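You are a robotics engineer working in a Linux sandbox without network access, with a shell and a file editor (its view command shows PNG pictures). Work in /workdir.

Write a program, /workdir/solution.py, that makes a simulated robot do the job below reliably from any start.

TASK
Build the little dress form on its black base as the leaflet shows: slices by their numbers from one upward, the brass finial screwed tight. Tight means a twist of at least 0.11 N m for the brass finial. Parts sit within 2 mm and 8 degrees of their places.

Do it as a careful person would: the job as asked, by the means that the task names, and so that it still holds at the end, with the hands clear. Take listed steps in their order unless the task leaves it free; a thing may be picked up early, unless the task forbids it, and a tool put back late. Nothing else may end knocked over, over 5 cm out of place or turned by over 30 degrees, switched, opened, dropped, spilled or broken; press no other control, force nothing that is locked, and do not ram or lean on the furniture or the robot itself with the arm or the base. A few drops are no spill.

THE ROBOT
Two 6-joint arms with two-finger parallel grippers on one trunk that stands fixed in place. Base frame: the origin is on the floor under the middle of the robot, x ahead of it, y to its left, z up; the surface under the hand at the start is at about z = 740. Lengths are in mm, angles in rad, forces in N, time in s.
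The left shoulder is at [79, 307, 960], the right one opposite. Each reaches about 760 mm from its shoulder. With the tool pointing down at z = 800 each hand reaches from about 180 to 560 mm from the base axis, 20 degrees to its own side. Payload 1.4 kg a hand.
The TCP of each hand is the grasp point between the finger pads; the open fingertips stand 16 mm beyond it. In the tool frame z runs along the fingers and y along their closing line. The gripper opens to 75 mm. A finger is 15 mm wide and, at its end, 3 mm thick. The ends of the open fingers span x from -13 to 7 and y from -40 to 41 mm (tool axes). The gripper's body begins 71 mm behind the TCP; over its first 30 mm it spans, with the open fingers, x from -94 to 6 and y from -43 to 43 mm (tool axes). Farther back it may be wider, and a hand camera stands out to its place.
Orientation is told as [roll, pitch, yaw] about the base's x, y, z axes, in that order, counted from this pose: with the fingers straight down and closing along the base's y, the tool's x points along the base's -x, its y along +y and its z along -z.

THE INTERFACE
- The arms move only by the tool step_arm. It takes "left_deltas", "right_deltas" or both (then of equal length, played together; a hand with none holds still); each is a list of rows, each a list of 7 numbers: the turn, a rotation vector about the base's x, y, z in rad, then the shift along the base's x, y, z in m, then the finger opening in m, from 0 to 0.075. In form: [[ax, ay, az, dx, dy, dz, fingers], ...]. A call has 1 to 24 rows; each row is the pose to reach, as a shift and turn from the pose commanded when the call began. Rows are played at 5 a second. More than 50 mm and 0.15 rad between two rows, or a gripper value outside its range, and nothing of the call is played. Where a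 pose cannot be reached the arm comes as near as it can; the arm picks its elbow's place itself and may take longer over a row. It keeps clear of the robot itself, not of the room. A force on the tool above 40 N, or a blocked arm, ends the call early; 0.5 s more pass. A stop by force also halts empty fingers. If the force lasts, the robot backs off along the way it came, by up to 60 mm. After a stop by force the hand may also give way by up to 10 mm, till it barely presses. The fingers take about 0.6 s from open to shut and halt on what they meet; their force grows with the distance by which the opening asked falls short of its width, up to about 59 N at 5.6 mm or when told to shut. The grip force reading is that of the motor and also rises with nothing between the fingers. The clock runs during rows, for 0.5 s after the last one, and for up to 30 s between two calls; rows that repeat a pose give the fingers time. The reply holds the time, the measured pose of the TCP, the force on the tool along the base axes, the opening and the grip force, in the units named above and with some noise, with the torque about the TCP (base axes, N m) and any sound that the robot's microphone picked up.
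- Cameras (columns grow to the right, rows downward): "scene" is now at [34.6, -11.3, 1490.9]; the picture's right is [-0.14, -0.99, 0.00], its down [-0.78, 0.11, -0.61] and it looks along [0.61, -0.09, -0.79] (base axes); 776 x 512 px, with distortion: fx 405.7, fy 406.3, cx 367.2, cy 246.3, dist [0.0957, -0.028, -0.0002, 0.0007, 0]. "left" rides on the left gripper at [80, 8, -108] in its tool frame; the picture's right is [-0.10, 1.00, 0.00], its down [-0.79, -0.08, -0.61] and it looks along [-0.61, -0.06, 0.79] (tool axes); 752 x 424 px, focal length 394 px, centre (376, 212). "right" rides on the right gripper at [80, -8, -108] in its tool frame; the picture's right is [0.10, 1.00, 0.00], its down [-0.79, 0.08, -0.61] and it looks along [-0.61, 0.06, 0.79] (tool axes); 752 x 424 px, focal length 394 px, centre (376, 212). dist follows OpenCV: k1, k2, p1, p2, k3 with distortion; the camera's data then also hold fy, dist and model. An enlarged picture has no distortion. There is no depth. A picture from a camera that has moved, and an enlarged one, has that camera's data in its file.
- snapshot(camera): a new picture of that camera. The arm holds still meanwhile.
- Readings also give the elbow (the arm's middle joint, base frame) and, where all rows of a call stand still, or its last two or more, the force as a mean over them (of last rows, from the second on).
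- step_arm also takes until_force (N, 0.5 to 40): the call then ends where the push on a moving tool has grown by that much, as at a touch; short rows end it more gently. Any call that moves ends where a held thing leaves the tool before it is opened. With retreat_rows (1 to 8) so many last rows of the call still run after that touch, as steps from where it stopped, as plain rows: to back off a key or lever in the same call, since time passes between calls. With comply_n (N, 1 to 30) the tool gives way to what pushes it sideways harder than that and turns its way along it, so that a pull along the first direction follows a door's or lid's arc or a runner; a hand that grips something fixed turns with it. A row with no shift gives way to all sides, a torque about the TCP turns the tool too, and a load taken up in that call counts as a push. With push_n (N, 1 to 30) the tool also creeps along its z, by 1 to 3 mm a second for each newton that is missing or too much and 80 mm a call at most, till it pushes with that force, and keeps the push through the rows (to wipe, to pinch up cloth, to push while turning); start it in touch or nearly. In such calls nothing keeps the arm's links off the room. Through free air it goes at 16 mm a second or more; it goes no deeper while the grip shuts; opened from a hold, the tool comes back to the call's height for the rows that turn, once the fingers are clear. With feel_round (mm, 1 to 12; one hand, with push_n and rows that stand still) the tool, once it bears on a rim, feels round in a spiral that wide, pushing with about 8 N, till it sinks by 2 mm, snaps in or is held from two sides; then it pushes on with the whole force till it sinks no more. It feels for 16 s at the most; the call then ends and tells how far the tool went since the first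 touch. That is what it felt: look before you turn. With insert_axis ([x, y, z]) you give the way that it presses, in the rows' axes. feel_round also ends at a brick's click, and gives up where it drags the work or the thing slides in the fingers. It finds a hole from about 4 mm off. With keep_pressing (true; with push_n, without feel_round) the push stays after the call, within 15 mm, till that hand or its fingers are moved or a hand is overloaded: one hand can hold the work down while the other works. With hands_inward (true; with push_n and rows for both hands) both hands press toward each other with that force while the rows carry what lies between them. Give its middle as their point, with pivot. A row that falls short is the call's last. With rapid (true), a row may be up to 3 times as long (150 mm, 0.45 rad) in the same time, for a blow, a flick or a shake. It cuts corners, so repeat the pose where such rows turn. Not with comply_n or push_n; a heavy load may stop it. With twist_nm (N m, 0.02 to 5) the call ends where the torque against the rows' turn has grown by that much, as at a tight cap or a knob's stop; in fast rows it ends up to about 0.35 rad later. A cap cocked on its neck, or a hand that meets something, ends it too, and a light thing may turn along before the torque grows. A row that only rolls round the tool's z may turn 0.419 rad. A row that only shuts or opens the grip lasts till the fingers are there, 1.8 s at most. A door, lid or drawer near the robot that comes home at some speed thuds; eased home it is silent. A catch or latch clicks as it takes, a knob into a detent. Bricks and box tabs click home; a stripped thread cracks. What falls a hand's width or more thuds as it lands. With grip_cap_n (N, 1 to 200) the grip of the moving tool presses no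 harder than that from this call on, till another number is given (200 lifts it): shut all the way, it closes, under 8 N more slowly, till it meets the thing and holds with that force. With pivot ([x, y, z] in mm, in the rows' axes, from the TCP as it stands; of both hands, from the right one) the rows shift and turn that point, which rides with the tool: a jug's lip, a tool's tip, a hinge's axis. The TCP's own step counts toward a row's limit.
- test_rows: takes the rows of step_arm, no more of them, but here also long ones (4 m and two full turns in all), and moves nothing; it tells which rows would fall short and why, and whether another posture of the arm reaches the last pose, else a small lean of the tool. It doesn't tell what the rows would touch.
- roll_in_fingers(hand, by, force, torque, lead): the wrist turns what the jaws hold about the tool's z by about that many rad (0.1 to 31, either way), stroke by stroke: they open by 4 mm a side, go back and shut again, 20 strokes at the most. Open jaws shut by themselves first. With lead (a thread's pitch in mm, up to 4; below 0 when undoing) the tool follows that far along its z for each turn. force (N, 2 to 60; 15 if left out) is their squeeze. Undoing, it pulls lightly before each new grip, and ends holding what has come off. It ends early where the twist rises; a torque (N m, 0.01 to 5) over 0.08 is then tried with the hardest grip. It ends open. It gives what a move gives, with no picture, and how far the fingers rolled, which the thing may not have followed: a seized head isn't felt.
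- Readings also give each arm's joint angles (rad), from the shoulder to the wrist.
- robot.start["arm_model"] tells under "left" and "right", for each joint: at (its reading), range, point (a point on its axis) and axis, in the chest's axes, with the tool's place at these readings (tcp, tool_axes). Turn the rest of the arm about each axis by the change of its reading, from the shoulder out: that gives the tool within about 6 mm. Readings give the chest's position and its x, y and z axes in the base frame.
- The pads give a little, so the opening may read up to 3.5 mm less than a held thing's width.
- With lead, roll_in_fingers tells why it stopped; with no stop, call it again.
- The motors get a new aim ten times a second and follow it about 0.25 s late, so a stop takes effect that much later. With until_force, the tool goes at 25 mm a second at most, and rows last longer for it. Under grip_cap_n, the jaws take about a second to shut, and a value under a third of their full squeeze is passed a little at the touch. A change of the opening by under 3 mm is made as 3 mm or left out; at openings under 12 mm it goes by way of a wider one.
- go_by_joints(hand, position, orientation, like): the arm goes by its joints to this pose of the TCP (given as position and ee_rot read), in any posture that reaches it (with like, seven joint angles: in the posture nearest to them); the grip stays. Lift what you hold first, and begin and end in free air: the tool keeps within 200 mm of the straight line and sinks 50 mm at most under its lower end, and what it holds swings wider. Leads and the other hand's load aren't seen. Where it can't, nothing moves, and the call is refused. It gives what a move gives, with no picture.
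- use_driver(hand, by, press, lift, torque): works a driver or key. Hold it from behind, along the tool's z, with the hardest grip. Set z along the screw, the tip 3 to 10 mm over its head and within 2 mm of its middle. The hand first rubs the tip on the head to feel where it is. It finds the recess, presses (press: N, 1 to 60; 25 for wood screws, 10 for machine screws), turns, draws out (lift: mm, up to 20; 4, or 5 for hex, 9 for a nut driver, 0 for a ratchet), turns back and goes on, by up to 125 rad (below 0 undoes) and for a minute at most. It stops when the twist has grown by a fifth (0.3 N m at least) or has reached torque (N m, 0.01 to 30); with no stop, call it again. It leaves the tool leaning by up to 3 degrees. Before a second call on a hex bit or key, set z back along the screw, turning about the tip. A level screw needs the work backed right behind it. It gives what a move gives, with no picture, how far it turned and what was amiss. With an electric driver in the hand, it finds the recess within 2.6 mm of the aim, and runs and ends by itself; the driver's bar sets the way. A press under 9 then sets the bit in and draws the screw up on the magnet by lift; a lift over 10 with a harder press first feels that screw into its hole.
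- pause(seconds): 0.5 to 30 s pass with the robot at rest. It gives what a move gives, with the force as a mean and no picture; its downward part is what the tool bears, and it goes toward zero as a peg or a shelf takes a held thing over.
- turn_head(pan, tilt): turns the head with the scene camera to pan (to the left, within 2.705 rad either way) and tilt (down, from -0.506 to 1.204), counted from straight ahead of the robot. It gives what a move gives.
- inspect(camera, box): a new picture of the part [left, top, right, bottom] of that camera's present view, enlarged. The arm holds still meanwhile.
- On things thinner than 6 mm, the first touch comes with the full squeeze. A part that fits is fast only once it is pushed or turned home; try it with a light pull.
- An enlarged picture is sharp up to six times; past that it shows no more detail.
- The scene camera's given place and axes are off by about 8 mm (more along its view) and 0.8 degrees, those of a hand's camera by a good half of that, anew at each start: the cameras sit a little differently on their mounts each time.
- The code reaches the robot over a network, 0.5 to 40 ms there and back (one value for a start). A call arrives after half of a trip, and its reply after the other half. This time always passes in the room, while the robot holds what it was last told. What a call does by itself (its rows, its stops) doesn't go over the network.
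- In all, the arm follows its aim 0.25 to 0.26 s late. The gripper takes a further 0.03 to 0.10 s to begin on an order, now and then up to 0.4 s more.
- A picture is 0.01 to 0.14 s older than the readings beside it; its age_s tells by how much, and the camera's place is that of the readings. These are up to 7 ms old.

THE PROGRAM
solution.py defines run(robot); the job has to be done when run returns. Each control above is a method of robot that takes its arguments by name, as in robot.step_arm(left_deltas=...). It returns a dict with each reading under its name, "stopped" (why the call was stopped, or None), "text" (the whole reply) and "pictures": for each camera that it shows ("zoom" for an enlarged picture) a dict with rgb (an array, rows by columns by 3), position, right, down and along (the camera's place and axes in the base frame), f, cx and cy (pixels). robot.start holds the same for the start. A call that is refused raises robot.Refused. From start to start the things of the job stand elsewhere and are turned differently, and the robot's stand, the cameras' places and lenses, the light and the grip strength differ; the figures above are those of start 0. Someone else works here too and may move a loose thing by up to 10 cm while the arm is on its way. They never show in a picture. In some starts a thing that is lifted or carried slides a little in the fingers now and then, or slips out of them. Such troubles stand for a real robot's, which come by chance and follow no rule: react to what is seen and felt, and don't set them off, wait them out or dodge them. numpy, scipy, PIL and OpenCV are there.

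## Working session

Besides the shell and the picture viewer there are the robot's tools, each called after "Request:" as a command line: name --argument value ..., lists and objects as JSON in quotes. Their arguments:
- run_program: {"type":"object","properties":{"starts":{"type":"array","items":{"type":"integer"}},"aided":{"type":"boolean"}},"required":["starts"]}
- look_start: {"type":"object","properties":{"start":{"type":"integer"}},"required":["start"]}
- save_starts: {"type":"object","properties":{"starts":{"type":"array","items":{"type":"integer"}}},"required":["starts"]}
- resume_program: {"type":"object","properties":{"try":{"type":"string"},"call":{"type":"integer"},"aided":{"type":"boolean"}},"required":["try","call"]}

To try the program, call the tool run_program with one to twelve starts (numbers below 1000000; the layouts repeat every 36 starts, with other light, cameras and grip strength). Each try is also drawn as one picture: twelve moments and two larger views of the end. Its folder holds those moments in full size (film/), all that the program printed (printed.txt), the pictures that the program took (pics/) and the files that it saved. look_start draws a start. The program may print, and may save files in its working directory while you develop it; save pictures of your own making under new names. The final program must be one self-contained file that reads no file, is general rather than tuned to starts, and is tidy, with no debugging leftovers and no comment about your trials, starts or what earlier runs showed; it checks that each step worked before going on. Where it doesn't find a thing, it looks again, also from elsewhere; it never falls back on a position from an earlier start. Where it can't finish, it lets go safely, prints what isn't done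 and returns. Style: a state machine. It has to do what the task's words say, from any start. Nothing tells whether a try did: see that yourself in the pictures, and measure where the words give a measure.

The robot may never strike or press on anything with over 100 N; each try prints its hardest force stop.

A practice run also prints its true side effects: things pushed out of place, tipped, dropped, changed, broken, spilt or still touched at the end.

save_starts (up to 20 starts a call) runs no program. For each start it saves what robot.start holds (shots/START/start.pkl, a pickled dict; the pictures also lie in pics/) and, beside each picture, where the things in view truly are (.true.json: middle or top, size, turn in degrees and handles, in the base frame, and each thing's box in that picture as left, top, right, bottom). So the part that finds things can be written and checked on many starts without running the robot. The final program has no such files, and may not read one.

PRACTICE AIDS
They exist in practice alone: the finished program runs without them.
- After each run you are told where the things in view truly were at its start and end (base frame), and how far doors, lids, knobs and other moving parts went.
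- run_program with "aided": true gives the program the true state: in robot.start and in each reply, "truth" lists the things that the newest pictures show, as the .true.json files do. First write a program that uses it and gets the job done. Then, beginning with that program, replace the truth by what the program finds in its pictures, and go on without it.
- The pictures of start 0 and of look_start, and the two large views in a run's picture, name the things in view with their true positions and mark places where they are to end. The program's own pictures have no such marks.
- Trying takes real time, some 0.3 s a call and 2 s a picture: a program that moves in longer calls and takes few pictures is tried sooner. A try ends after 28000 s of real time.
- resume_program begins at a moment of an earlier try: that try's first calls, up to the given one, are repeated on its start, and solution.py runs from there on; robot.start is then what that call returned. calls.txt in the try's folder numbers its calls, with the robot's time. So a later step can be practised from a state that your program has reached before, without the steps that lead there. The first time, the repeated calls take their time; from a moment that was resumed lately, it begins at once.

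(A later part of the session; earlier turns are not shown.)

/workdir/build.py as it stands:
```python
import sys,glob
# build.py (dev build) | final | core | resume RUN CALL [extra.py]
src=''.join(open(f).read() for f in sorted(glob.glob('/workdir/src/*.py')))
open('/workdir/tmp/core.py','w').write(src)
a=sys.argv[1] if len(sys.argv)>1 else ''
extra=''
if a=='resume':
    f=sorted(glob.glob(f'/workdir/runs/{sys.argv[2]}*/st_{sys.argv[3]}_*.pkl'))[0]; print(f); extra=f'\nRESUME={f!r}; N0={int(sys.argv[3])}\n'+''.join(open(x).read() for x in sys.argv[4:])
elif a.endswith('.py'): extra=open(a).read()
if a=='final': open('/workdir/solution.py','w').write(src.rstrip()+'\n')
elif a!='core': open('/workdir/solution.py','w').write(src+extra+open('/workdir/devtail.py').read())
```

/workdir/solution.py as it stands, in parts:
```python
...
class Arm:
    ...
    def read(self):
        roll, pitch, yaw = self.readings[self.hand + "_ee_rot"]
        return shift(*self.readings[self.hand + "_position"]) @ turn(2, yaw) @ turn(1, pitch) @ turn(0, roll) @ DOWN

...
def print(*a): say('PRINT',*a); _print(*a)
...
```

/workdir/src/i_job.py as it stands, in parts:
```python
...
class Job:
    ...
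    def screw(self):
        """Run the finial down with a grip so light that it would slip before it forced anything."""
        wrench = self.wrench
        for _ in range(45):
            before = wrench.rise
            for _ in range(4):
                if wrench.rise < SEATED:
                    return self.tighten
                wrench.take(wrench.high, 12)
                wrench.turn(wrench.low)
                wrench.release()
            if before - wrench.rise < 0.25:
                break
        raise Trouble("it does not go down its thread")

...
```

```bash
cd /workdir && cat src/e_plan.py
```

```text
# ---------------------------------------------------------------- grips, obstacles and ways

PITCHES = np.radians([14, 21, 28, 34, 40, 46, 50, 53, 56])
BACK_OFF = 80.0  # how far the hand stands back along its fingers before and after a grip
TRUNK = np.array([[-300.0, -470.0, 760.0], [165.0, 470.0, 900.0]])
TIPS = np.array([[-6.4, 0, 16], [6, 0, 16]])  # the corners of the fingers' ends
FINGER_BALLS = np.array([[0, 1, 11, 7], [-2, 3, -2, 10], [-16, 3, -8, 9], [-6, 7, -22, 15], [-30, 5, -24, 13],
                         [-8, 13, -48, 19], [-42, 12, -48, 20], [-74, 12, -56, 20]], float)
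HAND_BALLS = np.array([[-16, -24, -84, 27], [-16, 24, -84, 27], [-72, -24, -84, 27], [-72, 24, -84, 27],
                       [-44, 0, -118, 38], [-44, 0, -166, 48], [22, 0, -108, 14], [52, 0, -112, 12]], float)
WRIST_BALLS = np.array([[48, 0, 0, 40], [72, 0, 0, 40]], float)
FOREARM_BALLS = np.array([[245, 0, 60, 52], [185, 0, 60, 45], [125, 0, 60, 45], [65, 0, 55, 50], [0, 0, 0, 58]], float)
GIRTH = {"foot": (7.0, 54.0), "stem": (8.5, 35.0), "hem": (7.0, 58.0), "neck": (9.5, 30.0), "disc": (4.2, 32.0),
         "finial": (9.5, 21.8), "shoulder": (5.0, 38.0)}  # how high a part is taken across its body, and how wide it is


@dataclass
class Grip:
    pose: np.ndarray  # of the TCP in the part's frame
    width: float
    opening: float
    cost: float


@dataclass
class Move:
    cost: float
    arm: Arm
    grip: Grip
    goal: np.ndarray  # where the part is to be let go
    final: bool  # whether that is its seat


NO_MOVE = Move(np.inf, None, None, None, False)


def pinch(point, yaw, pitch, depth):
    """The tool pose whose fingertips cover a point and reach depth below it."""
    T = tool(yaw, pitch)
    ahead = min(depth * (1 / np.tan(pitch) - np.tan(pitch)) / 2, 5.0)
    corner = np.array(point) - [ahead * np.cos(yaw), ahead * np.sin(yaw), depth]
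    return shift(*corner - apply(T, [6, 0, 16])) @ T


def grips(name):
    """Keyed parts are taken by the peg, face to face or slanted face to far corner; round ones by their wall."""
    spare = 11.0 if name == "stem" else 12.0 if name == "shoulder" else 18.0
    if name == "finial":
        holds = [(-0.5, yaw, 21.8, pitch) for yaw in (0, np.pi) for pitch in (-0.42, -0.22, 0.0, 0.22, 0.45, 0.7)]
        holds += [(4.15, yaw, 26.3, pitch) for yaw in (-np.pi / 2, np.pi / 2) for pitch in np.linspace(0.1, 0.8, 6)]
        return [Grip(inv(LYING) @ shift(x, 0, 10.9) @ tool(yaw, pitch) @ shift(z=-10.5), width, width + spare,
                     2 * (pitch + 0.25) ** 2) for x, yaw, width, pitch in holds]
    if name in ("neck", "disc"):
        height, depth, width = (10.0, 6.0, 30.0) if name == "neck" else (5.0, 4.0, 32.0)
        holds = [((0, 0, height), yaw, depth, width, 0.0) for yaw in np.radians(np.arange(0, 360, 15))]
    else:
        height, slant = HEIGHT[name] + 5.0, np.radians(20.5)
        holds = [((0, 0, height), yaw, 3.8, 12.0, 0.6) for yaw in (0, np.pi)]
        holds += [((-1.4 * side, 2.2, height), yaw - side * slant, 3.8, 21.5, 0.0)
                  for side in (-1, 1) for yaw in (-np.pi / 2, np.pi / 2)]
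    return [Grip(pinch(point, yaw, pitch, depth), width, width + spare, cost + 10 * (pitch - 0.66) ** 2)
            for point, yaw, depth, width, cost in holds for pitch in PITCHES]


def body_grips(name, T):
    """The grips across its body that take a fallen part at T from above; the jaws slope half as much as the part."""
    shape, found = SHAPE[name], []
    height, width = GIRTH.get(name, (7.0, np.ptp(shape.points[:, 1]) - 1))
    rolls, offsets = (np.arange(24) * np.pi / 12, [0]) if name in TURNED else ((0, np.pi), (-14, 0, 14))
    for roll, x, angle in itertools.product(rolls, offsets, np.radians(np.arange(0, 360, 6))):
        at = T @ shift(x, shape.middle[1], height) @ turn(2, roll) @ turn(1, angle)
        if at[2, 2] < -0.45 and abs(at[2, 1]) < 0.6:
            cost, opening = 0.8 + 3 * abs(at[2, 1]) + abs(x) / 30, min(width + 16, 75)
            at = nudge(at, np.r_[np.cross(UP, at[:3, 1]) * at[2, 1] / 2, 0, 0, 0]) @ shift(z=-11)
            if apply(at, TIPS)[:, 2].min() - abs(at[2, 1]) * (opening / 2 + 3) > TABLE + 1.5:
                found.append(Grip(inv(T) @ at, width, opening, cost))
    return found


def held_take(arm):
    """The grip that an arm has already, as a take: (arm, grips, their costs)."""
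    return arm, [Grip(inv(arm.load[1]), arm.width, arm.width + 14, 0.0)], np.zeros(1)


def part_balls(name, T):
    """Balls of (x, y, z, radius) that cover a part."""
    shape = SHAPE[name]
    half = np.ptp(shape.points, axis=0) / 2
    radius = max(half[1], half[2]) + 2
    reach = max(half[0] - half[1], 0)
    return np.array([[*apply(T, shape.middle + [x, 0, 0]), radius] for x in ({-reach, 0, reach})])


def hand_balls(hand, opening, tips):
    """Balls that cover the fingers, with or without their tips, the gripper and its camera."""
    jaws = [(FINGER_BALLS[0 if tips else 3:] + [0, opening / 2, 0, 0]) * [1, side, 1, 1] for side in (1, -1)]
    return np.concatenate(jaws + [HAND_BALLS, [[84, -8 * SIDE[hand], -113, 20]]])


def arm_balls(arm, Q, opening, load=None, tips=True):
    """Balls that cover the forearm, the hand and its load: their centres for each row of joint angles, and radii."""
    frames = arm.frames(np.atleast_2d(Q))
    groups = [(hand_balls(arm.hand, opening, tips), frames[6]), (WRIST_BALLS, frames[4]), (FOREARM_BALLS, frames[2])]
    groups += [(part_balls(*load), frames[6])] if load else []
    centres = [balls[:, :3] @ frame[:, :3, :3].swapaxes(1, 2) + frame[:, None, :3, 3] for balls, frame in groups]
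    return np.concatenate(centres, 1), np.concatenate([balls[:, 3] for balls, _ in groups])


def twin_balls(arm):
    return arm_balls(arm.twin, arm.twin.q, arm.twin.opening, arm.twin.load)


def strain(arm, poses):
    """A rough cost of tool poses that bring an arm near the ends of its joints' ranges."""
    return 4 * np.maximum(0.5 - slack(joints(arm.hand, poses)), 0)


def in_camera(arm, Q, point):
    """A point in the frame of the hand's camera, for each row of joint angles."""
    cameras = arm.model(Q) @ arm.mount
    return ((point - cameras[:, :3, 3])[:, None] @ cameras[:, :3, :3])[:, 0]


def part_posts(name, T):
    """Upright cylinders of (x, y, radius, top) that cover a part."""
    shape = SHAPE[name]
    top = apply(T, shape.points)[:, 2].max()
    if lean(T) > 0.1:
        return [[*apply(T, shape.middle)[:2], shape.radius, top]]
    half = np.ptp(shape.points, axis=0) / 2
    reach = max(half[0] - half[1], 0)
    posts = [[*apply(T, shape.middle + [x, 0, 0])[:2], half[1] + 1, T[2, 3] + HEIGHT[name]] for x in {-reach, 0, reach}]
    return posts + [[T[0, 3], T[1, 3], 4.0 if name == "neck" else 13.0, top]]


def connect(start, goal, pool, clear):
    """The corners of a way with clear legs, if any: a tree grows from each end through the pool till the two meet."""
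    if clear(start, goal):
        return [start, goal]
    trees = [[start]], [[goal]]
    for q in pool:
        ways = []
        for tree in trees:
            for way in tree[:1] + sorted(tree[1:], key=lambda way: norm(way[-1] - q))[:3]:
                if clear(way[-1], q):
                    ways.append(way + [q])
                    tree.append(ways[-1])
                    break
        if len(ways) == 2:
            corners, rest = [start], ways[0][1:] + ways[1][-2::-1]
            while rest:
                farthest = next((k for k in range(len(rest) - 1, 0, -1) if clear(corners[-1], rest[k])), 0)
                corners, rest = corners + [rest[farthest]], rest[farthest + 1:]
            return corners
    return None


class Room:
    """What stands where, and the room that this leaves to the arms."""

    def __init__(self):
        self.base = None
        self.loose = {}  # poses of the parts that lie on the table
        self.built = 0  # how many parts of ORDER stand, the base among them
        self.fixtures = np.zeros((0, 4))
        self.spots = np.zeros((0, 2))  # places on the table top that are far enough from its edges
        self.failed = []  # the grips that came to nothing, as (part, hand, grip)

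    def seat(self, name):
        return self.base @ shift(z=SEAT[name])

    def things(self, without=()):
        stacked = [(name, self.seat(name)) for name in ORDER[:self.built]]
        return [(name, T) for name, T in stacked + list(self.loose.items()) if name not in without]

    def covers(self, without=()):
        return [(SHAPE[name], T) for name, T in self.things(without)]

    def posts(self, without=()):
        return np.concatenate([self.fixtures] + [part_posts(name, T) for name, T in self.things(without)])

    @staticmethod
    def clearance(arm, Q, posts, opening, load=None, tips=True, other=None):
        """The least distance from the arm and its load to anything, for each row of joint angles."""
        centres, radii = arm_balls(arm, Q, opening, load, tips)
        aside = np.hypot(centres[..., :1] - posts[:, 0], centres[..., 1:2] - posts[:, 1]) - posts[:, 2]
        above = centres[..., 2:] - posts[:, 3]
        things = np.hypot(np.maximum(aside, 0), np.maximum(above, 0)).min(-1)
        own = apply(inv(arm.stand(arm.errors)), centres)
        trunk = norm(np.maximum(np.maximum(TRUNK[0] - own, own - TRUNK[1]), 0))
        column = np.hypot(norm(own[..., :2] - shoulder(arm.hand)[:2]), np.maximum(own[..., 2] - 980, 0)) - 90
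        nearest = np.minimum(np.minimum(things, centres[..., 2] - TABLE), np.minimum(trunk, column))
        if other is not None:
            nearest = np.minimum(nearest, (norm(centres[:, :, None] - other[0].reshape(-1, 3))
                                           - np.tile(other[1], len(other[0])) - 25).min(-1))
        return np.nan_to_num((nearest - radii).min(-1), nan=-99.0)

    def route(self, arm, goal):
        """Joint waypoints from where the arm is to the goal, well clear of everything if that can be done."""
        posts, start, balls = self.posts(), arm.q, twin_balls(arm)

        def room(Q):
            return self.clearance(arm, Q, posts, arm.opening, arm.load, other=balls)

        def leg(a, b):
            return np.linspace(a, b, int((abs(b - a) * [1.5, 1.5, 1.2, 1, 1, 1]).max() / 0.05) + 2)

        def clear(a, b):
            Q = leg(a, b)
            least = np.minimum(ends + 60 * np.minimum(norm(Q - start), norm(Q - goal)), wanted)
            return (room(Q[::6]) > least[::6]).all() and (room(Q) > least).all()

        ends = min(room([start, goal]).min() - 2, 20)
        random = np.random.default_rng(0)
        pools = [start + (goal - start) * random.uniform(-0.1, 1.1, (700, 1)) + random.normal(0, spread, (700, 6))
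                 for spread in (0.15, 0.3, 0.5, 0.8)]
        pool = np.concatenate(pools)
        pool = pool[slack(pool) > 0.08]
        pool = pool[(arm.model(pool)[:, 2, 2] < 0.1) & (room(pool) > 30)]
        pool = pool[np.argsort(norm(pool - start) + norm(pool - goal))]
        for wanted in (28, 14):
            corners = connect(start, goal, pool, clear)
            if corners:
                return np.concatenate([leg(a, b)[::-2][::-1] for a, b in zip(corners, corners[1:])])
        raise Trouble(f"no free way for the {arm.hand} arm")

    def grip_costs(self, arm, T, options, posts, back=BACK_OFF, rise=35.0):
        """For each grip, how awkward it is to take or leave a part at T; infinite where it cannot be done."""
        at = T @ np.array([grip.pose for grip in options])
        Q = arm.solve(np.stack([at, at @ shift(z=-back / 2), at @ shift(z=-back), shift(z=rise) @ at], 1))
        spare = np.minimum(slack(Q).min(1), slack(Q[:, 0]) - 0.02)
        costs = np.full(len(options), np.inf)
        for i in np.nonzero(spare > 0.06)[0]:
            room = self.clearance(arm, Q[i], posts, options[i].opening, tips=False).min()
            if room > 0:
                costs[i] = options[i].cost + 4 * max(0.3 - spare[i], 0) + max(22 - room, 0) / 12 + max(6 - room, 0)
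        return costs

    def seat_costs(self, arm, name, options):
        """For each grip, how awkward it is to seat the part, and the seat turned as suits that grip best."""
        posts, seat = self.posts([name]), self.seat(name)
        seats = seat @ turn(2, np.radians(np.arange(0, 360, 15) if name in ROUND else [0]))
        costs = np.array([self.grip_costs(arm, T, options, posts, 40, 42) for T in seats])
        if name == "finial":  # its first turn is made in the same grip
            costs = np.max([np.roll(costs, k, 0) for k in range(5)], 0)
        return costs.min(0), seats[costs.argmin(0)]

    def watch_post(self, watcher, arm, T):
        """Joint angles at which the idle arm sees a seat across the line of sight of the tool that works at T."""
        grid = np.meshgrid([240, 300, 360, 420], [120, 200, 280, 360, 440], [-0.5, -0.25, 0, 0.25, 0.5])
        x, y, askew = (axis.ravel() for axis in grid)
        spots = np.c_[x, -SIDE[watcher.hand] * y, np.full(len(x), max(T[2, 3] + 10, 890))]
        ray = T[:3, 3] - [0, 0, 25] - spots
        Q = watcher.solve(shift(*spots.T) @ tool(np.arctan2(ray[:, 1], ray[:, 0]) + askew,
                                                1.1 + np.arctan2(ray[:, 2], norm(ray[:, :2]))))
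        Q = np.concatenate([Q, [watcher.q]])
        ray = T[:3, 3] - [0, 0, 25] - (watcher.model(Q) @ watcher.mount)[:, :3, 3]
        local = unit(in_camera(watcher, Q, T[:3, 3] - [0, 0, 25]))
        framed = (abs(local[:, 0]) < 0.56) & (local[:, 1] < -0.05) & (local[:, 1] > -0.33) & (local[:, 2] > 0)
        balls = arm_balls(arm, arm.solve(np.array([T, T @ shift(z=-40), shift(z=40) @ T])), 40)
        room = self.clearance(watcher, Q, self.posts(), watcher.opening, other=balls)
        across = abs(np.sin(np.arctan2(ray[:, 1], ray[:, 0]) - heading(T @ DOWN)))
        costs = (4 * (1 - across) + abs(norm(ray) - 400) / 200 + np.maximum(70 - room, 0) / 30 + abs(local[:, 0])
                 + 3 * abs(ray[:, 2]) / norm(ray) + 0.8 * (norm(Q - watcher.q) > 0))
        costs = np.where(framed & (slack(Q) > 0.1) & (room > 15), costs, np.inf)
        if not np.isfinite(costs).any():
            raise Trouble("no place from which to watch the seat")
        return Q[costs.argmin()]

    def lookout(self, arm, point, side):
        """Joint angles at which the hand's camera looks down at a point, from about this bearing off the shoulder."""
        away, bearing, height, askew = (axis.ravel() for axis in np.meshgrid(
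            [120, 200, 280, 360, 440], np.arange(-1.2, 1.3, 0.15), [930, 980, 1040, 1100], [-0.3, 0, 0.3]))
        towards = point - shoulder(arm.hand)
        yaw = np.arctan2(towards[1], towards[0]) + bearing
        pitch = np.maximum(np.arctan2(away + 60, height + 110 - point[2]) - 0.45, 0)
        spots = shift(point[0] - away * np.cos(yaw), point[1] - away * np.sin(yaw), height)
        Q = arm.solve(spots @ tool(yaw + askew, pitch))
        local = in_camera(arm, Q, point)
        room = self.clearance(arm, Q, self.posts(), arm.opening, other=twin_balls(arm))
        slope = local[:, :2] / local[:, 2:]
        costs = abs(bearing - side) + norm(local) / 200 + 2 * norm(slope - [0, -0.2])
        return Q[np.where((slack(Q) > 0.2) & (room > 70), costs, np.inf).argmin()]

    def showing(self, arm):
        """Joint angles that turn the underside of the held part towards the other hand's camera."""
        camera = arm.twin.pose @ arm.twin.mount
        low, high = [-0.5, -0.5, 0.8, -1.3, 0.4, -1.8], [1.3, 1.0, 2.4, 1.3, 2.7, 1.8]
        Q = np.random.default_rng(0).uniform(low, high, (60000, 6))
        part = inv(camera) @ chain(arm.hand, Q)[-1] @ arm.load[1]
        ray = unit(part[:, :3, 3])
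        costs = (6 * (1 - (ray * part[:, :3, 2]).sum(1)) + abs(norm(part[:, :3, 3]) - 300) / 200 + norm(Q - arm.q) / 2)
        index = np.nonzero((abs(ray[:, 0]) < 0.55) & (ray[:, 1] < -0.05) & (ray[:, 1] > -0.35) & (ray[:, 2] > 0))[0]
        index = index[np.argsort(costs[index])[:200]]
        room = self.clearance(arm, Q[index], self.posts(), arm.opening, arm.load, other=twin_balls(arm))
        return Q[index[(room > 45).argmax()]]

    def places(self, name, T, origin):
        """Free places for a part that lies as at T, turned all round, and how cramped or far from origin each is."""
        posts, yaws = self.posts([name]), np.radians(np.arange(0, 360, 15))
        room = (norm(self.spots[:, None] - posts[:, :2]) - posts[:, 2]).min(1) - SHAPE[name].radius
        spots, room = self.spots[room > 10], room[room > 10]
        costs = np.maximum(50 - room, 0) / 40 + norm(spots - origin[:2]) / 600
        return (shift(spots[:, :1], spots[:, 1:]) @ turn(2, yaws) @ T).reshape(-1, 4, 4), np.repeat(costs, len(yaws))

    def takes(self, name, arms, options):
        """For each arm: the arm, the grips and what it costs to take the part from where it lies in each of them."""
        def failures(arm, grip):
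            return sum(failed[:2] == (name, arm.hand) and norm(gap(failed[2].pose, grip.pose)[:3]) < 0.13
                       for failed in self.failed)

        return [(arm, options, self.grip_costs(arm, self.loose[name], options, self.posts([name]))
                 + [0.4 * failures(arm, grip) for grip in options]) for arm in arms]

    def direct_move(self, name, takes):
        """The best of the takes that carries the part straight to its seat."""
        moves = []
        for arm, options, taking in takes:
            seating, seats = self.seat_costs(arm, name, options)
            i = (taking + seating).argmin()
            moves.append(Move(taking[i] + seating[i], arm, options[i], seats[i], True))
        return min(moves, key=lambda move: move.cost)

    def staging_move(self, name, takes, arms, origin):
        """The best of the takes that puts the part down where a second grip can carry it to its seat."""
        posts, (places, extra) = self.posts([name]), self.places(name, resting(name), origin)

        def shortlist(choices):
            picked = {}
            ranked = sorted((cost, a, i) for a, choice in enumerate(choices) for i, cost in enumerate(choice[2]))
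            for cost, a, i in ranked:
                if np.isfinite(cost) and len(picked) < 8:
                    picked.setdefault((a, i // 3), (cost, choices[a][0], choices[a][1][i]))
            return list(picked.values())

        def guess(choices):
            return np.min([cost + strain(arm, places @ grip.pose) for cost, arm, grip in choices], 0)

        firsts = shortlist(takes)
        seconds = shortlist([(arm, grips(name), self.seat_costs(arm, name, grips(name))[0]) for arm in arms])
        best = NO_MOVE
        if not (firsts and seconds and len(places)):
            return best
        guesses = extra + guess(firsts) + guess(seconds)
        for tried, k in enumerate(np.argsort(guesses)[:600]):
            if best.arm and (tried > 60 or guesses[k] > best.cost):
                break
            first = [cost + self.grip_costs(arm, places[k], [grip], posts)[0] for cost, arm, grip in firsts]
            second = min(cost + self.grip_costs(arm, places[k], [grip], posts)[0] for cost, arm, grip in seconds)
            if min(first) + second + extra[k] < best.cost:
                best = Move(min(first) + second + extra[k], *firsts[np.argmin(first)][1:], places[k], False)
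        return best

    def righting_move(self, name, takes, origin):
        """The best of the takes that lets a fallen part go as near to its resting pose as the hand can turn it."""
        posts, choices, best = self.posts([name]), [], NO_MOVE
        for arm, options, costs in takes:
            for i in np.nonzero(np.isfinite(costs))[0]:
                balls = hand_balls(arm.hand, options[i].opening, False)
                for pitch in np.radians(np.arange(-72, 73, 3)):
                    T = grounded(name, tool(0, pitch) @ inv(options[i].pose))
                    at, askew = T @ options[i].pose, abs(lean(T) - lean(resting(name)))
                    room = min((apply(at, balls[:, :3])[:, 2] - balls[:, 3]).min(), apply(at, TIPS)[:, 2].min() + 3)
                    if room > TABLE + 3:
                        choices.append((costs[i] + 4 * askew ** 2 + askew, arm, options[i], T))
        for cost, arm, grip, T in sorted(choices, key=lambda choice: choice[0])[:60]:
            places, extra = self.places(name, T, origin)
            for k in np.argsort(extra + strain(arm, places @ grip.pose))[:12]:
                total = cost + extra[k] + self.grip_costs(arm, places[k], [grip], posts)[0]
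                if total < best.cost:
                    best = Move(total, arm, grip, places[k], False)
        return best

    def plan(self, name, arms, holder=None, stage=False):
        """How to move a part that lies about, or that the holder has in its hand; with stage, only to the table."""
        T = holder.held if holder else self.loose[name]
        fallen, move = not holder and not rests(name, T), NO_MOVE
        options = grips(name) + (body_grips(name, T) if fallen else [])
        takes = [held_take(holder)] if holder else self.takes(name, arms, options)
        if not (fallen or stage):
            move = self.direct_move(name, takes)
        if not fallen and move.cost > (5 if holder else 3):
            staging = self.staging_move(name, takes, arms, T[:3, 3])
            move = staging if staging.cost + 1 < move.cost else move
        if not np.isfinite(move.cost):
            move = self.righting_move(name, takes, T[:3, 3])
        if not np.isfinite(move.cost):
            raise Trouble("there is no way to move it")
        return move
```

```bash
cd /workdir && cat src/f_gauge.py src/g_survey.py
```

```text
# ---------------------------------------------------------------- measuring a held part against the stack

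ALIGNING = np.array([18, 18, 15, 1, 1, 0.35])  # how much each error counts when a part is lined up with its peg


class Gauge:
    """Tracks the held part against the top of the stack, with the holder's camera and, from the side, the watcher's."""

    def __init__(self, arm, watcher, shape, top, side_top, twist):
        self.arm, self.watcher, self.shape = arm, watcher, shape
        self.top, self.side_top = top, side_top  # the seat as each of the two arms knows it
        self.twist, self.spread, self.below = twist, np.eye(3) * 1.5 ** 2, None

    @property
    def goal(self):
        return self.top @ self.twist

    @property
    def error(self):
        """The nudge that takes the seat to the held part."""
        return gap(self.arm.held, self.goal)

    def fuse(self, place, scatter):
        surprise = place - self.top[:3, 3]
        excess = max(1.0, surprise @ inv(self.spread + scatter) @ surprise / 16)
        gain = self.spread @ inv(self.spread + scatter * excess)
        self.top = shift(*gain @ surprise) @ self.top
        self.spread = self.spread - gain @ self.spread

    def measure(self, apart=True):
        """The error, measured anew; the stack's height is only taken while the part is apart from it."""
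        arm, part = self.arm, SHAPE[self.arm.load[0]]
        self.spread = self.spread + np.eye(3) * 0.8 ** 2
        middle, radius = (arm.held[:3, 3] + self.top[:3, 3]) / 2, max(part.radius + 4, 34)
        view = arm.look(middle, radius)
        arm.follow_load(view)
        if apart:
            fit = view.find(self.shape, self.top, weights([0.008, 0.008, 0.02], 1.5), 3)
            self.fuse(fit.pose[:3, 3], view.scatter(fit))
        side = self.watcher.look(middle, radius)
        across = shift(*self.side_top[:3, 3] - self.top[:3, 3])
        side.covers += [(shape, across @ T) for shape, T in view.covers]
        if apart:
            self.below = side.find(self.shape, self.side_top, weights([0.008, 0.008, 0.02], 1.0), 3)
        below = self.below
        side.covers.append((self.shape, below.pose))
        above = side.find(part, shift(*below.pose[:3, 3] - self.top[:3, 3]) @ arm.held, weights(0.015, 2.0), 5)
        self.fuse(arm.held[:3, 3] - above.pose[:3, 3] + below.pose[:3, 3], side.scatter(above) + side.scatter(below))
        return self.error

    def hover(self, height, aside=(0, 0)):
        self.arm.glide(shift(*aside, height) @ self.goal @ inv(self.arm.load[1]), 10, True)

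    def align(self, height, aside, floor=-np.inf):
        """Bring the held part to this height over its seat and this far aside; false if it is found below the floor."""
        target = np.r_[0, 0, 0, aside, height]
        self.hover(height + 1, aside)
        for tried in range(6):
            error = self.measure()
            if error[5] < floor or norm((error - target) * ALIGNING) < 0.75 + 0.08 * tried:
                break
            self.arm.settle(shift(*target[3:]) @ self.goal, 0.64, self.arm.load[1], ALIGNING, 5)
        return error[5] >= floor

    def sink(self, height, aside=(0, 0)):
        """Lower the held part towards this height; returns the height that it gets to."""
        self.arm.glide(shift(*np.r_[aside, height] - self.error[3:]) @ self.arm.pose, 3, True, False)
        return self.measure(apart=False)[5]

    def released(self, name):
        """What each camera that sees the released part makes of it: the nudge from its seat to it."""
        shape = SHAPE[name]
        for arm, top in ((self.arm, self.top), (self.watcher, self.below.pose if self.below else self.side_top)):
            goal = top @ self.twist
            fit = arm.look(apply(goal, shape.middle), shape.radius + 14).find(shape, goal, weights(0.04, [2, 2, 4]), 12)
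            if fit.quality > 0.35:
                yield gap(fit.pose, goal)


# ---------------------------------------------------------------- surveying the table with the scene camera

CELL = 3.0
GRID = np.insert(np.moveaxis(np.mgrid[150:1100:CELL, -1000:1000:CELL], 0, -1), 2, TABLE + 4, -1)
IN_REACH = np.min([norm(GRID - shoulder(hand)) for hand in SIDE], 0) < 850
LARGE = 16000.0  # a blob of more square mm than this is no single part
ALL_ROUND = turn(2, np.radians(np.arange(0, 360, 15)))
DIRECTIONS = turn(2, 2.39996 * np.arange(150)) @ turn(1, np.arccos(np.linspace(1, -1, 150)))  # evenly over the sphere
OUTLOOKS = ((-0.1, 0.98), (-0.7, 1.05), (0.5, 1.05))  # the head's pan and tilt; it is levelled in the first
UPRIGHT = weights([0.004, 0.004, 0.3], [4, 4, 0.05])  # what is known of the pose of a part in the stack
RECOGNISED = 0.42  # the least score with which a part is taken for found
SURE = 0.62  # the score that leaves no doubt
NUMERALS = (  # as printed on the slices: a bit for each square mm, a word for each row
    "070 0f0 3f0 770 670 070 070 070 070 070 070 070 070 070 7ff 7ff",
    "020 1fc 3fe 70e 70e 00e 00e 01c 078 0f0 1e0 3c0 380 780 7fe 7fe",
    "060 3fc 3fe 70e 20e 00e 01c 0f8 0fc 01e 00e 60e 70e 7fe 3fc 1f8",
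    "010 03c 07c 07c 0dc 0dc 19c 39c 31c 61c e1f fff fff 01c 01c 01c",
    "3fc 3fe 3fc 300 700 700 7fc 7fe 78e 00f 007 007 70e 79e 3fc 0f0",
    "000 000 000 3e0 660 600 c00 fe0 e60 e30 630 666 3e6 000 000 000",
    "7fe 7ff 7fe 00e 00c 01c 038 038 070 070 0e0 0e0 0e0 1c0 1c0 1c0",
    "0f0 3fc 39e 70e 70e 70e 39c 1f8 3fc 70e 70e 706 70e 78e 3fc 0f0",
    "000 000 000 3c0 660 e60 c30 670 7f0 330 060 666 7c6 000 000 000")


@dataclass
class Find:
    name: str
    score: float
    pose: np.ndarray
    view: View
    eye: np.ndarray
    fallen: bool = False

    @property
    def place(self):
        return self.pose if self.fallen else laid_flat(self.name, self.pose, self.eye)


def legibility(view, name, T):
    """How well the top of a slice at pose T shows its number on both sides of the peg."""
    ink = np.float32([[int(bit) for bit in f"{int(row, 16):012b}"] for row in NUMERALS[SLICES.index(name)].split()])
    x, y = np.meshgrid(np.arange(-28.5, 29), np.arange(9.5, -10, -1))
    face = view.sample(view.tones(), view.project(apply(T, np.stack([x, y, 0 * x + HEIGHT[name]], -1)))).mean(2)
    match = cv2.matchTemplate(-face, cv2.GaussianBlur(np.pad(ink, 1), (0, 0), 0.5), cv2.TM_CCOEFF_NORMED)
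    return max(0.0, match[:, :3].max() + match[:, -3:].max()) / 2


def silhouette(view, things):
    """The pixels that things, given as (shape, pose), cover."""
    mask = np.zeros(view.rgb.shape[:2], np.uint8)
    for shape, T in things:
        for piece in shape.pieces:
            cv2.fillConvexPoly(mask, cv2.convexHull(view.project(apply(T, piece)).round().astype(np.int32)), 1)
    return mask > 0


def laid_flat(name, T, eye):
    """The resting pose that looks most like T from the eye."""
    flat = turn(2, heading(T @ inv(resting(name)))) @ resting(name)
    middle, wanted = apply(T, SHAPE[name].middle), apply(flat, SHAPE[name].middle)
    return shift(*eye + (middle - eye) * (wanted[2] - eye[2]) / (middle[2] - eye[2]) - wanted) @ flat


def appraise(view, name, fit, known=()):
    """A fit's score: how well it meets the edges, fills the blob that the known things leave and shows its number."""
    green, shape = view.tint(1, 0), OUTLINE[name]
    thing = view.brass() > 0.5 if shape.knurled else green < np.percentile(green, 80) - 0.13
    inside = silhouette(view, [(shape, fit.pose)])
    around = cv2.distanceTransform(np.uint8(~inside), cv2.DIST_L2, 3) < 5 * view.scale(fit.pose)
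    overlap = (thing & inside).sum() / max(1, (thing & around & ~silhouette(view, known) | inside).sum())
    facing = unit(view.eye - fit.pose[:3, 3]) @ fit.pose[:3, 2]
    share = 0.4 + 0.7 * legibility(view, name, fit.pose) if name in SLICES and facing > 0.25 else 1.0
    if name in KEYED and facing < -0.25:
        share = 0.9
    return share * np.sqrt(fit.quality) * overlap ** 2


def reversed_(name, T):
    """The pose with a part's front and back changed over."""
    return shift(*apply(T, SHAPE[name].middle * [2, 2, 0]) - T[:3, 3]) @ T @ turn(2, np.pi)


def recognise(view, point, width, names):
    """A find for each part that might, at rest on the table, make a blob of this half width."""
    for name in names:
        shape, rest = OUTLINE[name], resting(name)
        if not width - 22 < np.ptp(shape.points[:, 1]) / 2 < 2 * width + 6:
            continue
        prior = laid_flat(name, shift(*point - apply(rest, shape.middle)) @ rest, view.eye)
        turns = inv(rest) @ ALL_ROUND[:1 if name in ("neck", "disc") else None] @ rest
        fits = [view.find(shape, prior, weights([0.015, 0.015, 0.15], [8, 8, 6]), 8 + shape.radius / 3, turns)]
        if name in KEYED:
            fits.append(view.find(shape, reversed_(name, fits[0].pose), weights([0.015, 0.015, 0.05], 5), 4))
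        for fit in fits:
            yield Find(name, appraise(view, name, fit), fit.pose, view, view.eye)


def recognise_fallen(view, point, name, known):
    """The best find of a part that lies near a point in any posture, on the table or on the known things."""
    shape, trust = OUTLINE[name], weights(0.25, 10)
    rolls = ALL_ROUND[:1 if name in TURNED else 12]
    starts = []
    for T in (DIRECTIONS[:, None] @ rolls).reshape(-1, 4, 4):
        T = grounded(name, T)
        middle = apply(T, shape.middle)
        T = shift(*view.eye + (point - view.eye) * (middle[2] - view.eye[2]) / (point[2] - view.eye[2]) - middle) @ T
        starts.append(view.slide(shape, T, 8 + 0.6 * shape.radius, max(0.8, shape.radius / 25)))

    def best(poses, reaches):
        fits = [view.fit(shape, T, T, trust, reaches + (1.2, 0.8, 0.5, 0.35, 0.35)) for T in poses]
        return max((Find(name, appraise(view, name, fit, known), fit.pose, view, view.eye, True) for fit in fits),
                   key=lambda find: find.score)

    starts = [T for _, T in sorted(starts, key=lambda start: -start[0])[:20]]
    find = best(starts + [reversed_(name, T) for T in starts if name not in TURNED], (3, 3, 2, 2))
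    upended = find.pose @ shift(z=HEIGHT[name]) @ turn(0, np.pi)
    turns = ALL_ROUND[::1 if name in TURNED else 12] if name in KEYED else WOBBLES
    return best(np.concatenate([find.pose @ turns, upended @ turns]), (2,))


class Chart:
    """A plan of the table, made from one wide picture: where its top shows and where something stands on it."""

    def __init__(self, view):
        self.view, self.pixels = view, view.project(GRID)
        shown = view.inside(self.pixels, 1)
        green = np.where(shown, view.sample(view.tint(1, 0), self.pixels), -1)
        usual = np.percentile(green[shown & (GRID[..., 0] < 800)], 80)
        nearby = ndimage.maximum_filter(ndimage.uniform_filter(green, 7), 45)
        labels = ndimage.label(ndimage.binary_opening(green > np.clip(nearby, usual - 0.1, usual) - 0.12))[0]
        areas = np.bincount(labels[labels > 0], minlength=1)
        self.bare = (areas > areas.max() / 8)[labels]
        top = self.bare.astype(np.uint8)
        self.top = cv2.fillConvexPoly(top, cv2.convexHull(cv2.findNonZero(top)), 1) > 0 if top.any() else self.bare

    def behind(self, covers):
        """The cells that shapes, given as (shape, pose), hide."""
        return self.view.sample(np.float32(silhouette(self.view, covers)), self.pixels) > 0.5

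    def blobs(self, known):
        """The middle cells and half widths of what stands on the table beside the known cells; lone things first."""
        things = ndimage.binary_opening(self.top & ~self.bare & ~ndimage.binary_dilation(known), iterations=2)
        depth = ndimage.gaussian_filter(ndimage.distance_transform_edt(things) * CELL, 1.0)
        labels = ndimage.label(things)[0]
        large = np.bincount(labels.ravel()) * CELL ** 2 > LARGE
        peaks = (depth == ndimage.maximum_filter(depth, 9)) & (depth > 4) & (depth < 75) & IN_REACH
        return sorted(((cell, depth[cell]) for cell in zip(*np.nonzero(peaks))),
                      key=lambda blob: (large[labels[blob[0]]], -blob[1]))

    def furnish(self, room):
        """Tell the room of the large things on the table, of what may stand beyond it and of its free top."""
        def distance(cells):
            return ndimage.distance_transform_edt(~cells) * CELL

        def fence(cells, height):
            points = GRID[cells & ~ndimage.binary_erosion(cells) & IN_REACH, :2]
            points = points[np.unique((points // 20).astype(int), axis=0, return_index=True)[1]]
            return np.c_[points, np.full((len(points), 2), [8, TABLE + height])]

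        depth = GRID[..., :2] @ room.base[:2, 1]
        depth -= depth[self.top].min()
        things = self.top & ~self.bare & (distance(self.behind(room.covers())) > 25)
        labels = ndimage.label(ndimage.binary_opening(things, iterations=3))[0]
        large = [labels == k for k in np.nonzero(np.bincount(labels.ravel()) * CELL ** 2 > LARGE)[0] if k]
        fences = [fence(cells, 260 if depth[cells].max() > depth[self.top].max() - 120 else 80) for cells in large]
        beyond = distance(self.top)
        for away, height in ((44, 112), (100, 260)):
            fences.append(fence((abs(beyond - away) < CELL) & (depth > 170), height))
        room.fixtures = np.concatenate(fences)
        free = (distance(sum(large, ~self.top)) > 55) & (norm(GRID[..., :2] - room.base[:2, 3]) < 480) & IN_REACH
        room.spots = GRID[::10, ::10, :2][free[::10, ::10]]


def search(eye, names, wanted, covers, lost=None):
    """Look at the blobs that the covers leave unexplained till the wanted parts are found; eye is the head or an arm.

    A lost part, given as its name and its last place, is sought near there, in any posture.
    """
    chart, views, found = Chart(eye.look()), [], {}
    known = chart.behind(covers + chart.view.covers)
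    blobs = chart.blobs(known)[:45]
    if lost:
        blobs = sorted((blob for blob in blobs if norm((GRID[blob[0]] - lost[1])[:2]) < 330),
                       key=lambda blob: norm((GRID[blob[0]] - lost[1])[:2]))[:8]
    for cell, width in blobs:
        if all(name in found and found[name].score > SURE for name in wanted):
            break
        if known[cell]:
            continue
        point, border = GRID[cell], 1.5 * SHAPE[lost[0]].radius + 8 if lost else 1.5 * width + 18
        fitting = (view for view in views if view.inside(view.project(point), border * view.scale(shift(*point))))
        view = next(fitting, None)
        if view is None:
            view = eye.look(point, max(70, border + 3))
            views.append(view)
        finds = list(recognise(view, point, width, names))
        if lost and max([find.score for find in finds], default=0) < 0.78:
            find = recognise_fallen(view, point, lost[0], covers)
            off = gap(find.pose, laid_flat(find.name, find.pose, find.eye))
            find.fallen = abs(lean(find.pose) - lean(resting(find.name))) > 0.07 or abs(off[5]) > 14
            find.score *= 0.93
            finds.append(find)
        best = max(finds, key=lambda find: find.score, default=None)
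        if best and best.score > (found[best.name].score if best.name in found else RECOGNISED):
            found[best.name] = best
            known |= chart.behind([(SHAPE[best.name], best.pose)])
    return list(found.values())


def seam_twist(view, name, T):
    """How much farther than pose T a part of the body is turned, to judge by the dark seam down its front."""
    rings, heights = solids(name)[0], np.linspace(0.15, 0.85, 12) * HEIGHT[name]
    seam = np.c_[0 * heights, np.interp(heights, rings[:, 0, 2], rings[:, 3 * rings.shape[1] // 4, 1]), heights]
    angles = np.radians(np.arange(-16, 16.1, 0.25))
    tone = view.sample(view.tones(), view.project([apply(T @ R, seam) for R in turn(2, angles)])).mean((1, 2))
    return angles[ndimage.gaussian_filter1d(ndimage.grey_closing(tone, 25) - tone, 2).argmax()]


class Head:
    """The scene camera."""

    def __init__(self, robot):
        self.robot, self.lens, self.fix = robot, robot.start["pictures"]["scene"], np.eye(4)

    @property
    def camera(self):
        return camera_pose(self.lens) @ self.fix

    def aim(self, pan, tilt):
        self.robot.turn_head(pan=pan, tilt=tilt)
        self.lens = self.robot.snapshot(camera="scene")["pictures"]["scene"]

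    def look(self, point=(500, 0, TABLE), radius=2000.0):
        box = zoom_box(self.lens, self.camera, point, radius)
        return View(self.robot.inspect(camera="scene", box=box)["pictures"]["zoom"], self.camera)

    def level(self, finds):
        """Correct the camera's height and lean, and the finds with it, so that the parts stand flat on the table."""
        rows, vague = [0, 1, 5], weights(0.05, 30)
        total, pull = weights(0.014, 10)[np.ix_(rows, rows)], np.zeros(3)
        for find in finds:
            fit = find.view.fit(OUTLINE[find.name], find.pose, find.pose, vague, (0.8, 0.5, 0.35, 0.35))
            x, y = fit.pose[:2, 3] - self.camera[:2, 3]
            rate = np.array([[1, 0, 0], [0, 1, 0], [y, -x, 1]])
            trust = inv(inv(fit.information / 4 + vague)[np.ix_(rows, rows)] + np.diag([0.005, 0.005, 2.0]) ** 2)
            total += rate.T @ trust @ rate
            pull += rate.T @ trust @ gap(laid_flat(find.name, fit.pose, self.camera[:3, 3]), fit.pose)[rows]
        change = np.zeros(6)
        change[rows] = np.linalg.solve(total, pull)
        self.fix = inv(camera_pose(self.lens)) @ nudge(self.camera, change)
        for find in finds:
            find.pose, find.eye = self.camera @ inv(find.view.camera) @ find.pose, self.camera[:3, 3]

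    def crown(self, room):
        """A close view of the top of the finished stack, and the pose in which it shows the top."""
        seat = room.seat("finial")
        view = self.look(apply(seat, [0, 0, -25]), 65)
        view.covers = [(SHAPE["finial"], seat)]
        top = view.find(TOP, seat, UPRIGHT, 12, turn(2, np.radians(np.arange(-80, 41, 8))))
        if top.quality < FAINT:
            raise Trouble("the top of the form is not to be seen")
        return view, top.pose

    def posture(self, room):
        """For each part of the finished body, from below: its twist against the base and its offset along x and y."""
        lower = self.look(room.base[:3, 3], 75)
        lower.covers = room.covers()
        base = lower.find(SHAPE["base"], room.base, UPRIGHT, 6)
        origin = pose(room.base[:3, :3], base.pose[:3, 3]) if base.quality > FOUND else room.base
        upper, top = self.crown(room)
        finial, crown = upper.find(OUTLINE["finial"], shift(z=0.5) @ top, UPRIGHT, 3), gap(top, origin)[2:5]
        if finial.quality > 0.55:
            crown[1:] = (crown[1:] + gap(finial.pose, origin)[3:5]) / 2
        joints_below, waist = np.array([ORDER.index(name) for name in BODY]), BODY.index("slice 5")
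        rows = np.outer(joints_below / joints_below[-1], crown)

        def at(index):
            return nudge(origin @ shift(z=SEAT[BODY[index]]), np.r_[0, 0, rows[index], 0])

        for _ in range(2):
            lower.covers = [(SHAPE[BODY[index]], at(index)) for index in range(waist + 1, len(BODY))]
            fit = lower.find(WAIST, at(waist), weights([0.002, 0.002, 0.02], [2, 2, 0.05]), 3)
            if fit.quality > FAINT:
                stations = np.array([[0, 0], gap(fit.pose, origin)[3:5], crown[1:]])
                rows[:, 1:] = np.array([np.interp(joints_below, np.r_[0, joints_below[[waist, -1]]], axis)
                                        for axis in stations.T]).T
            rows[:, 0] += [seam_twist(upper if index > waist else lower, name, at(index))
                           for index, name in enumerate(BODY)]
        return rows
```

```bash
cd /workdir && cp -r src tmp/src_ctx10 && python3 - <<'E'
import sys
p='/workdir/src/i_job.py'
s=open(p).read()
a="""        for _ in range(45):
            before = wrench.rise
            for _ in range(4):
"""
b="""        for _ in range(25):
            before = wrench.rise
            for _ in range(7):
"""
assert s.count(a)==1
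open(p,'w').write(s.replace(a,b))
E
python3 build.py final && python3 -c "
import importlib.util as u
sp=u.spec_from_file_location('s','/workdir/solution.py'); m=u.module_from_spec(sp); sp.loader.exec_module(m); print('import ok', m.run)"
awk 'length>120' solution.py | wc -l; grep -n -E "open\(|pickle|truth|debug|TODO|start [0-9]|trial" solution.py; wc -l solution.py; md5sum solution.py; cp solution.py tmp/final_v1.py
```

```text
import ok <function run at 0x7f12a49a4180>
0
545:    """Moves in joint space, leads each joint by its friction and learns how its readings differ from the truth."""
2115 solution.py
1440a28e7df7d558ebb3624f9cd9e1fc  solution.py
```

Request:
run_program --starts '[12,13,14,15]'

```text
start 12: the program ran to its end; ended at 443 s after 324 calls; force stops 0; side effects: none; picture: runs/045_start12/film.png
truly, at the start (base frame, mm): bun foot middle [405.0, 213.0, 754.0], turned -144.0 degrees; turned stem middle [605.0, -161.0, 762.0], turned -108.0 degrees; hem plate middle [504.0, 377.0, 751.0], turned -150.0 degrees; form slice middle [500.0, -240.0, 753.0], turned -121.0 degrees; form slice middle [421.0, 103.0, 753.0], turned -171.0 degrees; form slice middle [402.0, -233.0, 753.0], turned -89.0 degrees; form slice middle [793.0, 248.0, 753.0], turned -168.0 degrees; form slice middle [483.0, -130.0, 753.0], turned -50.0 degrees; form slice middle [526.0, 276.0, 753.0], turned -25.0 degrees; form slice middle [646.0, -263.0, 753.0], turned -68.0 degrees; form slice middle [542.0, 175.0, 753.0], turned -42.0 degrees; form slice middle [411.0, -9.0, 753.0], turned 113.0 degrees; shoulder piece middle [384.0, 403.0, 753.0], turned 32.0 degrees; form neck middle [392.0, -134.0, 757.0], turned 70.0 degrees; neck disc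 middle [724.0, 74.0, 744.0], turned -170.0 degrees; brass finial middle [508.0, -352.0, 750.0], turned -122.0 degrees
truly, at the end (base frame, mm): bun foot middle [545.0, 10.0, 773.0], turned -90.0 degrees; turned stem middle [544.0, 10.0, 799.0], turned -90.0 degrees; hem plate middle [544.0, 10.0, 822.0], turned -90.0 degrees; form slice middle [546.0, 10.0, 838.0], turned -90.0 degrees; form slice middle [547.0, 10.0, 856.0], turned -90.0 degrees; form slice middle [547.0, 10.0, 874.0], turned -89.0 degrees; form slice middle [793.0, 248.0, 753.0], turned -168.0 degrees; form slice middle [483.0, -130.0, 753.0], turned -50.0 degrees; form slice middle [526.0, 276.0, 753.0], turned -25.0 degrees; form slice middle [646.0, -263.0, 753.0], turned -68.0 degrees; form slice middle [542.0, 175.0, 753.0], turned -42.0 degrees; form slice middle [411.0, -9.0, 753.0], turned 113.0 degrees; shoulder piece middle [384.0, 403.0, 753.0], turned 32.0 degrees; form neck middle [392.0, -134.0, 757.0], turned 70.0 degrees; neck disc middle [724.0, 74.0, 744.0], turned -170.0 degrees; brass finial middle [508.0, -352.0, 750.0], turned -122.0 degrees
slice 4: there is no way to move it
slice 4: there is no way to move it
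slice 4: there is no way to move it
slice 4: there is no way to move it
slice 4: there is no way to move it
slice 4: there is no way to move it
slice 4: there is no way to move it
slice 4: there is no way to move it
slice 4: there is no way to move it
slice 4: there is no way to move it
slice 4: there is no way to move it
Not done, for they are not put on: slice 4, slice 5, slice 6, slice 7, slice 8, slice 9, shoulder, neck, disc, finial

start 13: the program ran to its end; ended at 1695 s after 1143 calls; force stops 0; side effects: none; picture: runs/045_start13/film.png
truly, at the start (base frame, mm): bun foot middle [331.0, 177.0, 754.0], turned -15.0 degrees; turned stem middle [332.0, -459.0, 762.0], turned 127.0 degrees; hem plate middle [592.0, -24.0, 751.0], turned 94.0 degrees; form slice middle [469.0, -372.0, 753.0], turned 109.0 degrees; form slice middle [312.0, -77.0, 753.0], turned 144.0 degrees; form slice middle [340.0, -362.0, 753.0], turned 108.0 degrees; form slice middle [571.0, 178.0, 753.0], turned -148.0 degrees; form slice middle [408.0, -218.0, 753.0], turned 66.0 degrees; form slice middle [471.0, 235.0, 753.0], turned 86.0 degrees; form slice middle [565.0, -306.0, 753.0], turned 66.0 degrees; form slice middle [392.0, 34.0, 753.0], turned -83.0 degrees; form slice middle [294.0, -193.0, 753.0], turned 91.0 degrees; shoulder piece middle [368.0, 360.0, 753.0], turned -24.0 degrees; form neck middle [540.0, -504.0, 757.0], turned -112.0 degrees; neck disc middle [469.0, 73.0, 744.0], turned -50.0 degrees; brass finial middle [389.0, -466.0, 750.0], turned 78.0 degrees
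truly, at the end (base frame, mm): bun foot middle [445.0, -90.0, 773.0], turned -91.0 degrees; turned stem middle [445.0, -90.0, 799.0], turned -91.0 degrees; hem plate middle [444.0, -90.0, 822.0], turned -91.0 degrees; form slice middle [446.0, -91.0, 838.0], turned -91.0 degrees; form slice middle [447.0, -91.0, 856.0], turned -89.0 degrees; form slice middle [447.0, -90.0, 874.0], turned -90.0 degrees; form slice middle [446.0, -90.0, 892.0], turned -89.0 degrees; form slice middle [444.0, -90.0, 910.0], turned -91.0 degrees; form slice middle [444.0, -90.0, 928.0], turned -91.0 degrees; form slice middle [440.0, -90.0, 946.0], turned -92.0 degrees; form slice middle [441.0, -90.0, 964.0], turned -90.0 degrees; form slice middle [443.0, -90.0, 982.0], turned -90.0 degrees; shoulder piece middle [446.0, -90.0, 1000.0], turned -89.0 degrees; form neck middle [445.0, -91.0, 1021.0], turned -90.0 degrees; neck disc middle [446.0, -91.0, 1027.0], turned -66.0 degrees; brass finial middle [445.0, -91.0, 1045.0], turned 136.0 degrees
slice 1: it does not go onto the peg
Built, with the finial tight; the parts are within 1.2 mm and 3 degrees of their places.

start 14: the program ran to its end; ended at 1786 s after 1175 calls; force stops 0; side effects: none; picture: runs/045_start14/film.png
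truly, at the start (base frame, mm): bun foot middle [309.0, 105.0, 754.0], turned 29.0 degrees; turned stem middle [328.0, 184.0, 762.0], turned -127.0 degrees; hem plate middle [610.0, 166.0, 751.0], turned -51.0 degrees; form slice middle [489.0, -209.0, 753.0], turned 94.0 degrees; form slice middle [306.0, 341.0, 753.0], turned 160.0 degrees; form slice middle [345.0, -209.0, 753.0], turned 52.0 degrees; form slice middle [384.0, -54.0, 753.0], turned 1.0 degrees; form slice middle [491.0, 404.0, 753.0], turned -85.0 degrees; form slice middle [620.0, -193.0, 753.0], turned -67.0 degrees; form slice middle [479.0, 275.0, 753.0], turned -32.0 degrees; form slice middle [292.0, -65.0, 753.0], turned -86.0 degrees; shoulder piece middle [329.0, 515.0, 753.0], turned 52.0 degrees; form neck middle [420.0, -313.0, 757.0], turned 23.0 degrees; neck disc middle [587.0, 544.0, 744.0], turned 140.0 degrees; brass finial middle [636.0, -283.0, 750.0], turned 2.0 degrees; form base middle [445.0, 110.0, 755.0], turned -90.0 degrees
truly, at the end (base frame, mm): bun foot middle [445.0, 110.0, 773.0], turned -90.0 degrees; turned stem middle [444.0, 111.0, 799.0], turned -90.0 degrees; hem plate middle [444.0, 111.0, 822.0], turned -90.0 degrees; form slice middle [446.0, 111.0, 838.0], turned -90.0 degrees; form slice middle [447.0, 111.0, 856.0], turned -88.0 degrees; form slice middle [447.0, 111.0, 874.0], turned -90.0 degrees; form slice middle [446.0, 111.0, 892.0], turned -91.0 degrees; form slice middle [444.0, 111.0, 910.0], turned -90.0 degrees; form slice middle [444.0, 111.0, 928.0], turned -90.0 degrees; form slice middle [440.0, 111.0, 946.0], turned -89.0 degrees; form slice middle [441.0, 111.0, 964.0], turned -90.0 degrees; form slice middle [442.0, 111.0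, 982.0], turned -91.0 degrees; shoulder piece middle [445.0, 111.0, 1000.0], turned -91.0 degrees; form neck middle [444.0, 111.0, 1021.0], turned -91.0 degrees; neck disc middle [444.0, 111.0, 1027.0], turned 155.0 degrees; brass finial middle [444.0, 111.0, 1045.0], turned 154.0 degrees
foot: stopped in row 3 (right hand): the held thing left the tool; the commanded pose is now the measured one
finial: stopped in row 2 (left hand): the held thing left the tool; the commanded pose is now the measured one
Built, with the finial tight; the parts are within 1.0 mm and 3 degrees of their places.

start 15: the program ran to its end; ended at 1585 s after 1045 calls; force stops 0; side effects: none; picture: runs/045_start15/film.png
truly, at the start (base frame, mm): bun foot middle [616.0, 441.0, 754.0], turned -18.0 degrees; turned stem middle [643.0, -244.0, 762.0], turned 69.0 degrees; hem plate middle [650.0, 2.0, 751.0], turned -174.0 degrees; form slice middle [463.0, -351.0, 753.0], turned -88.0 degrees; form slice middle [330.0, 66.0, 753.0], turned 99.0 degrees; form slice middle [371.0, -321.0, 753.0], turned 66.0 degrees; form slice middle [657.0, 258.0, 753.0], turned -24.0 degrees; form slice middle [356.0, -57.0, 753.0], turned -110.0 degrees; form slice middle [432.0, 209.0, 753.0], turned -130.0 degrees; form slice middle [652.0, -353.0, 753.0], turned 176.0 degrees; form slice middle [537.0, 85.0, 753.0], turned -28.0 degrees; form slice middle [364.0, -164.0, 754.0], turned -78.0 degrees; shoulder piece middle [348.0, 292.0, 753.0], turned -88.0 degrees; form neck middle [547.0, -408.0, 757.0], turned -109.0 degrees; neck disc middle [510.0, 304.0, 744.0], turned 125.0 degrees; brass finial middle [355.0, -426.0, 750.0], turned -164.0 degrees
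truly, at the end (base frame, mm): bun foot middle [495.0, -40.0, 773.0], turned -91.0 degrees; turned stem middle [495.0, -40.0, 799.0], turned -89.0 degrees; hem plate middle [495.0, -40.0, 822.0], turned -87.0 degrees; form slice middle [497.0, -40.0, 838.0], turned -87.0 degrees; form slice middle [497.0, -40.0, 856.0], turned -86.0 degrees; form slice middle [498.0, -40.0, 874.0], turned -86.0 degrees; form slice middle [497.0, -40.0, 892.0], turned -88.0 degrees; form slice middle [495.0, -40.0, 910.0], turned -89.0 degrees; form slice middle [494.0, -40.0, 928.0], turned -89.0 degrees; form slice middle [491.0, -41.0, 946.0], turned -89.0 degrees; form slice middle [491.0, -41.0, 964.0], turned -89.0 degrees; form slice middle [493.0, -40.0, 982.0], turned -90.0 degrees; shoulder piece middle [496.0, -40.0, 1000.0], turned -89.0 degrees; form neck middle [495.0, -40.0, 1021.0], turned -89.0 degrees; neck disc middle [495.0, -41.0, 1027.0], turned 149.0 degrees; brass finial middle [495.0, -40.0, 1045.0], turned 116.0 degrees
hem: the hem is not where it was last seen
Built, with the finial tight; the parts are within 0.6 mm and 5 degrees of their places.
```

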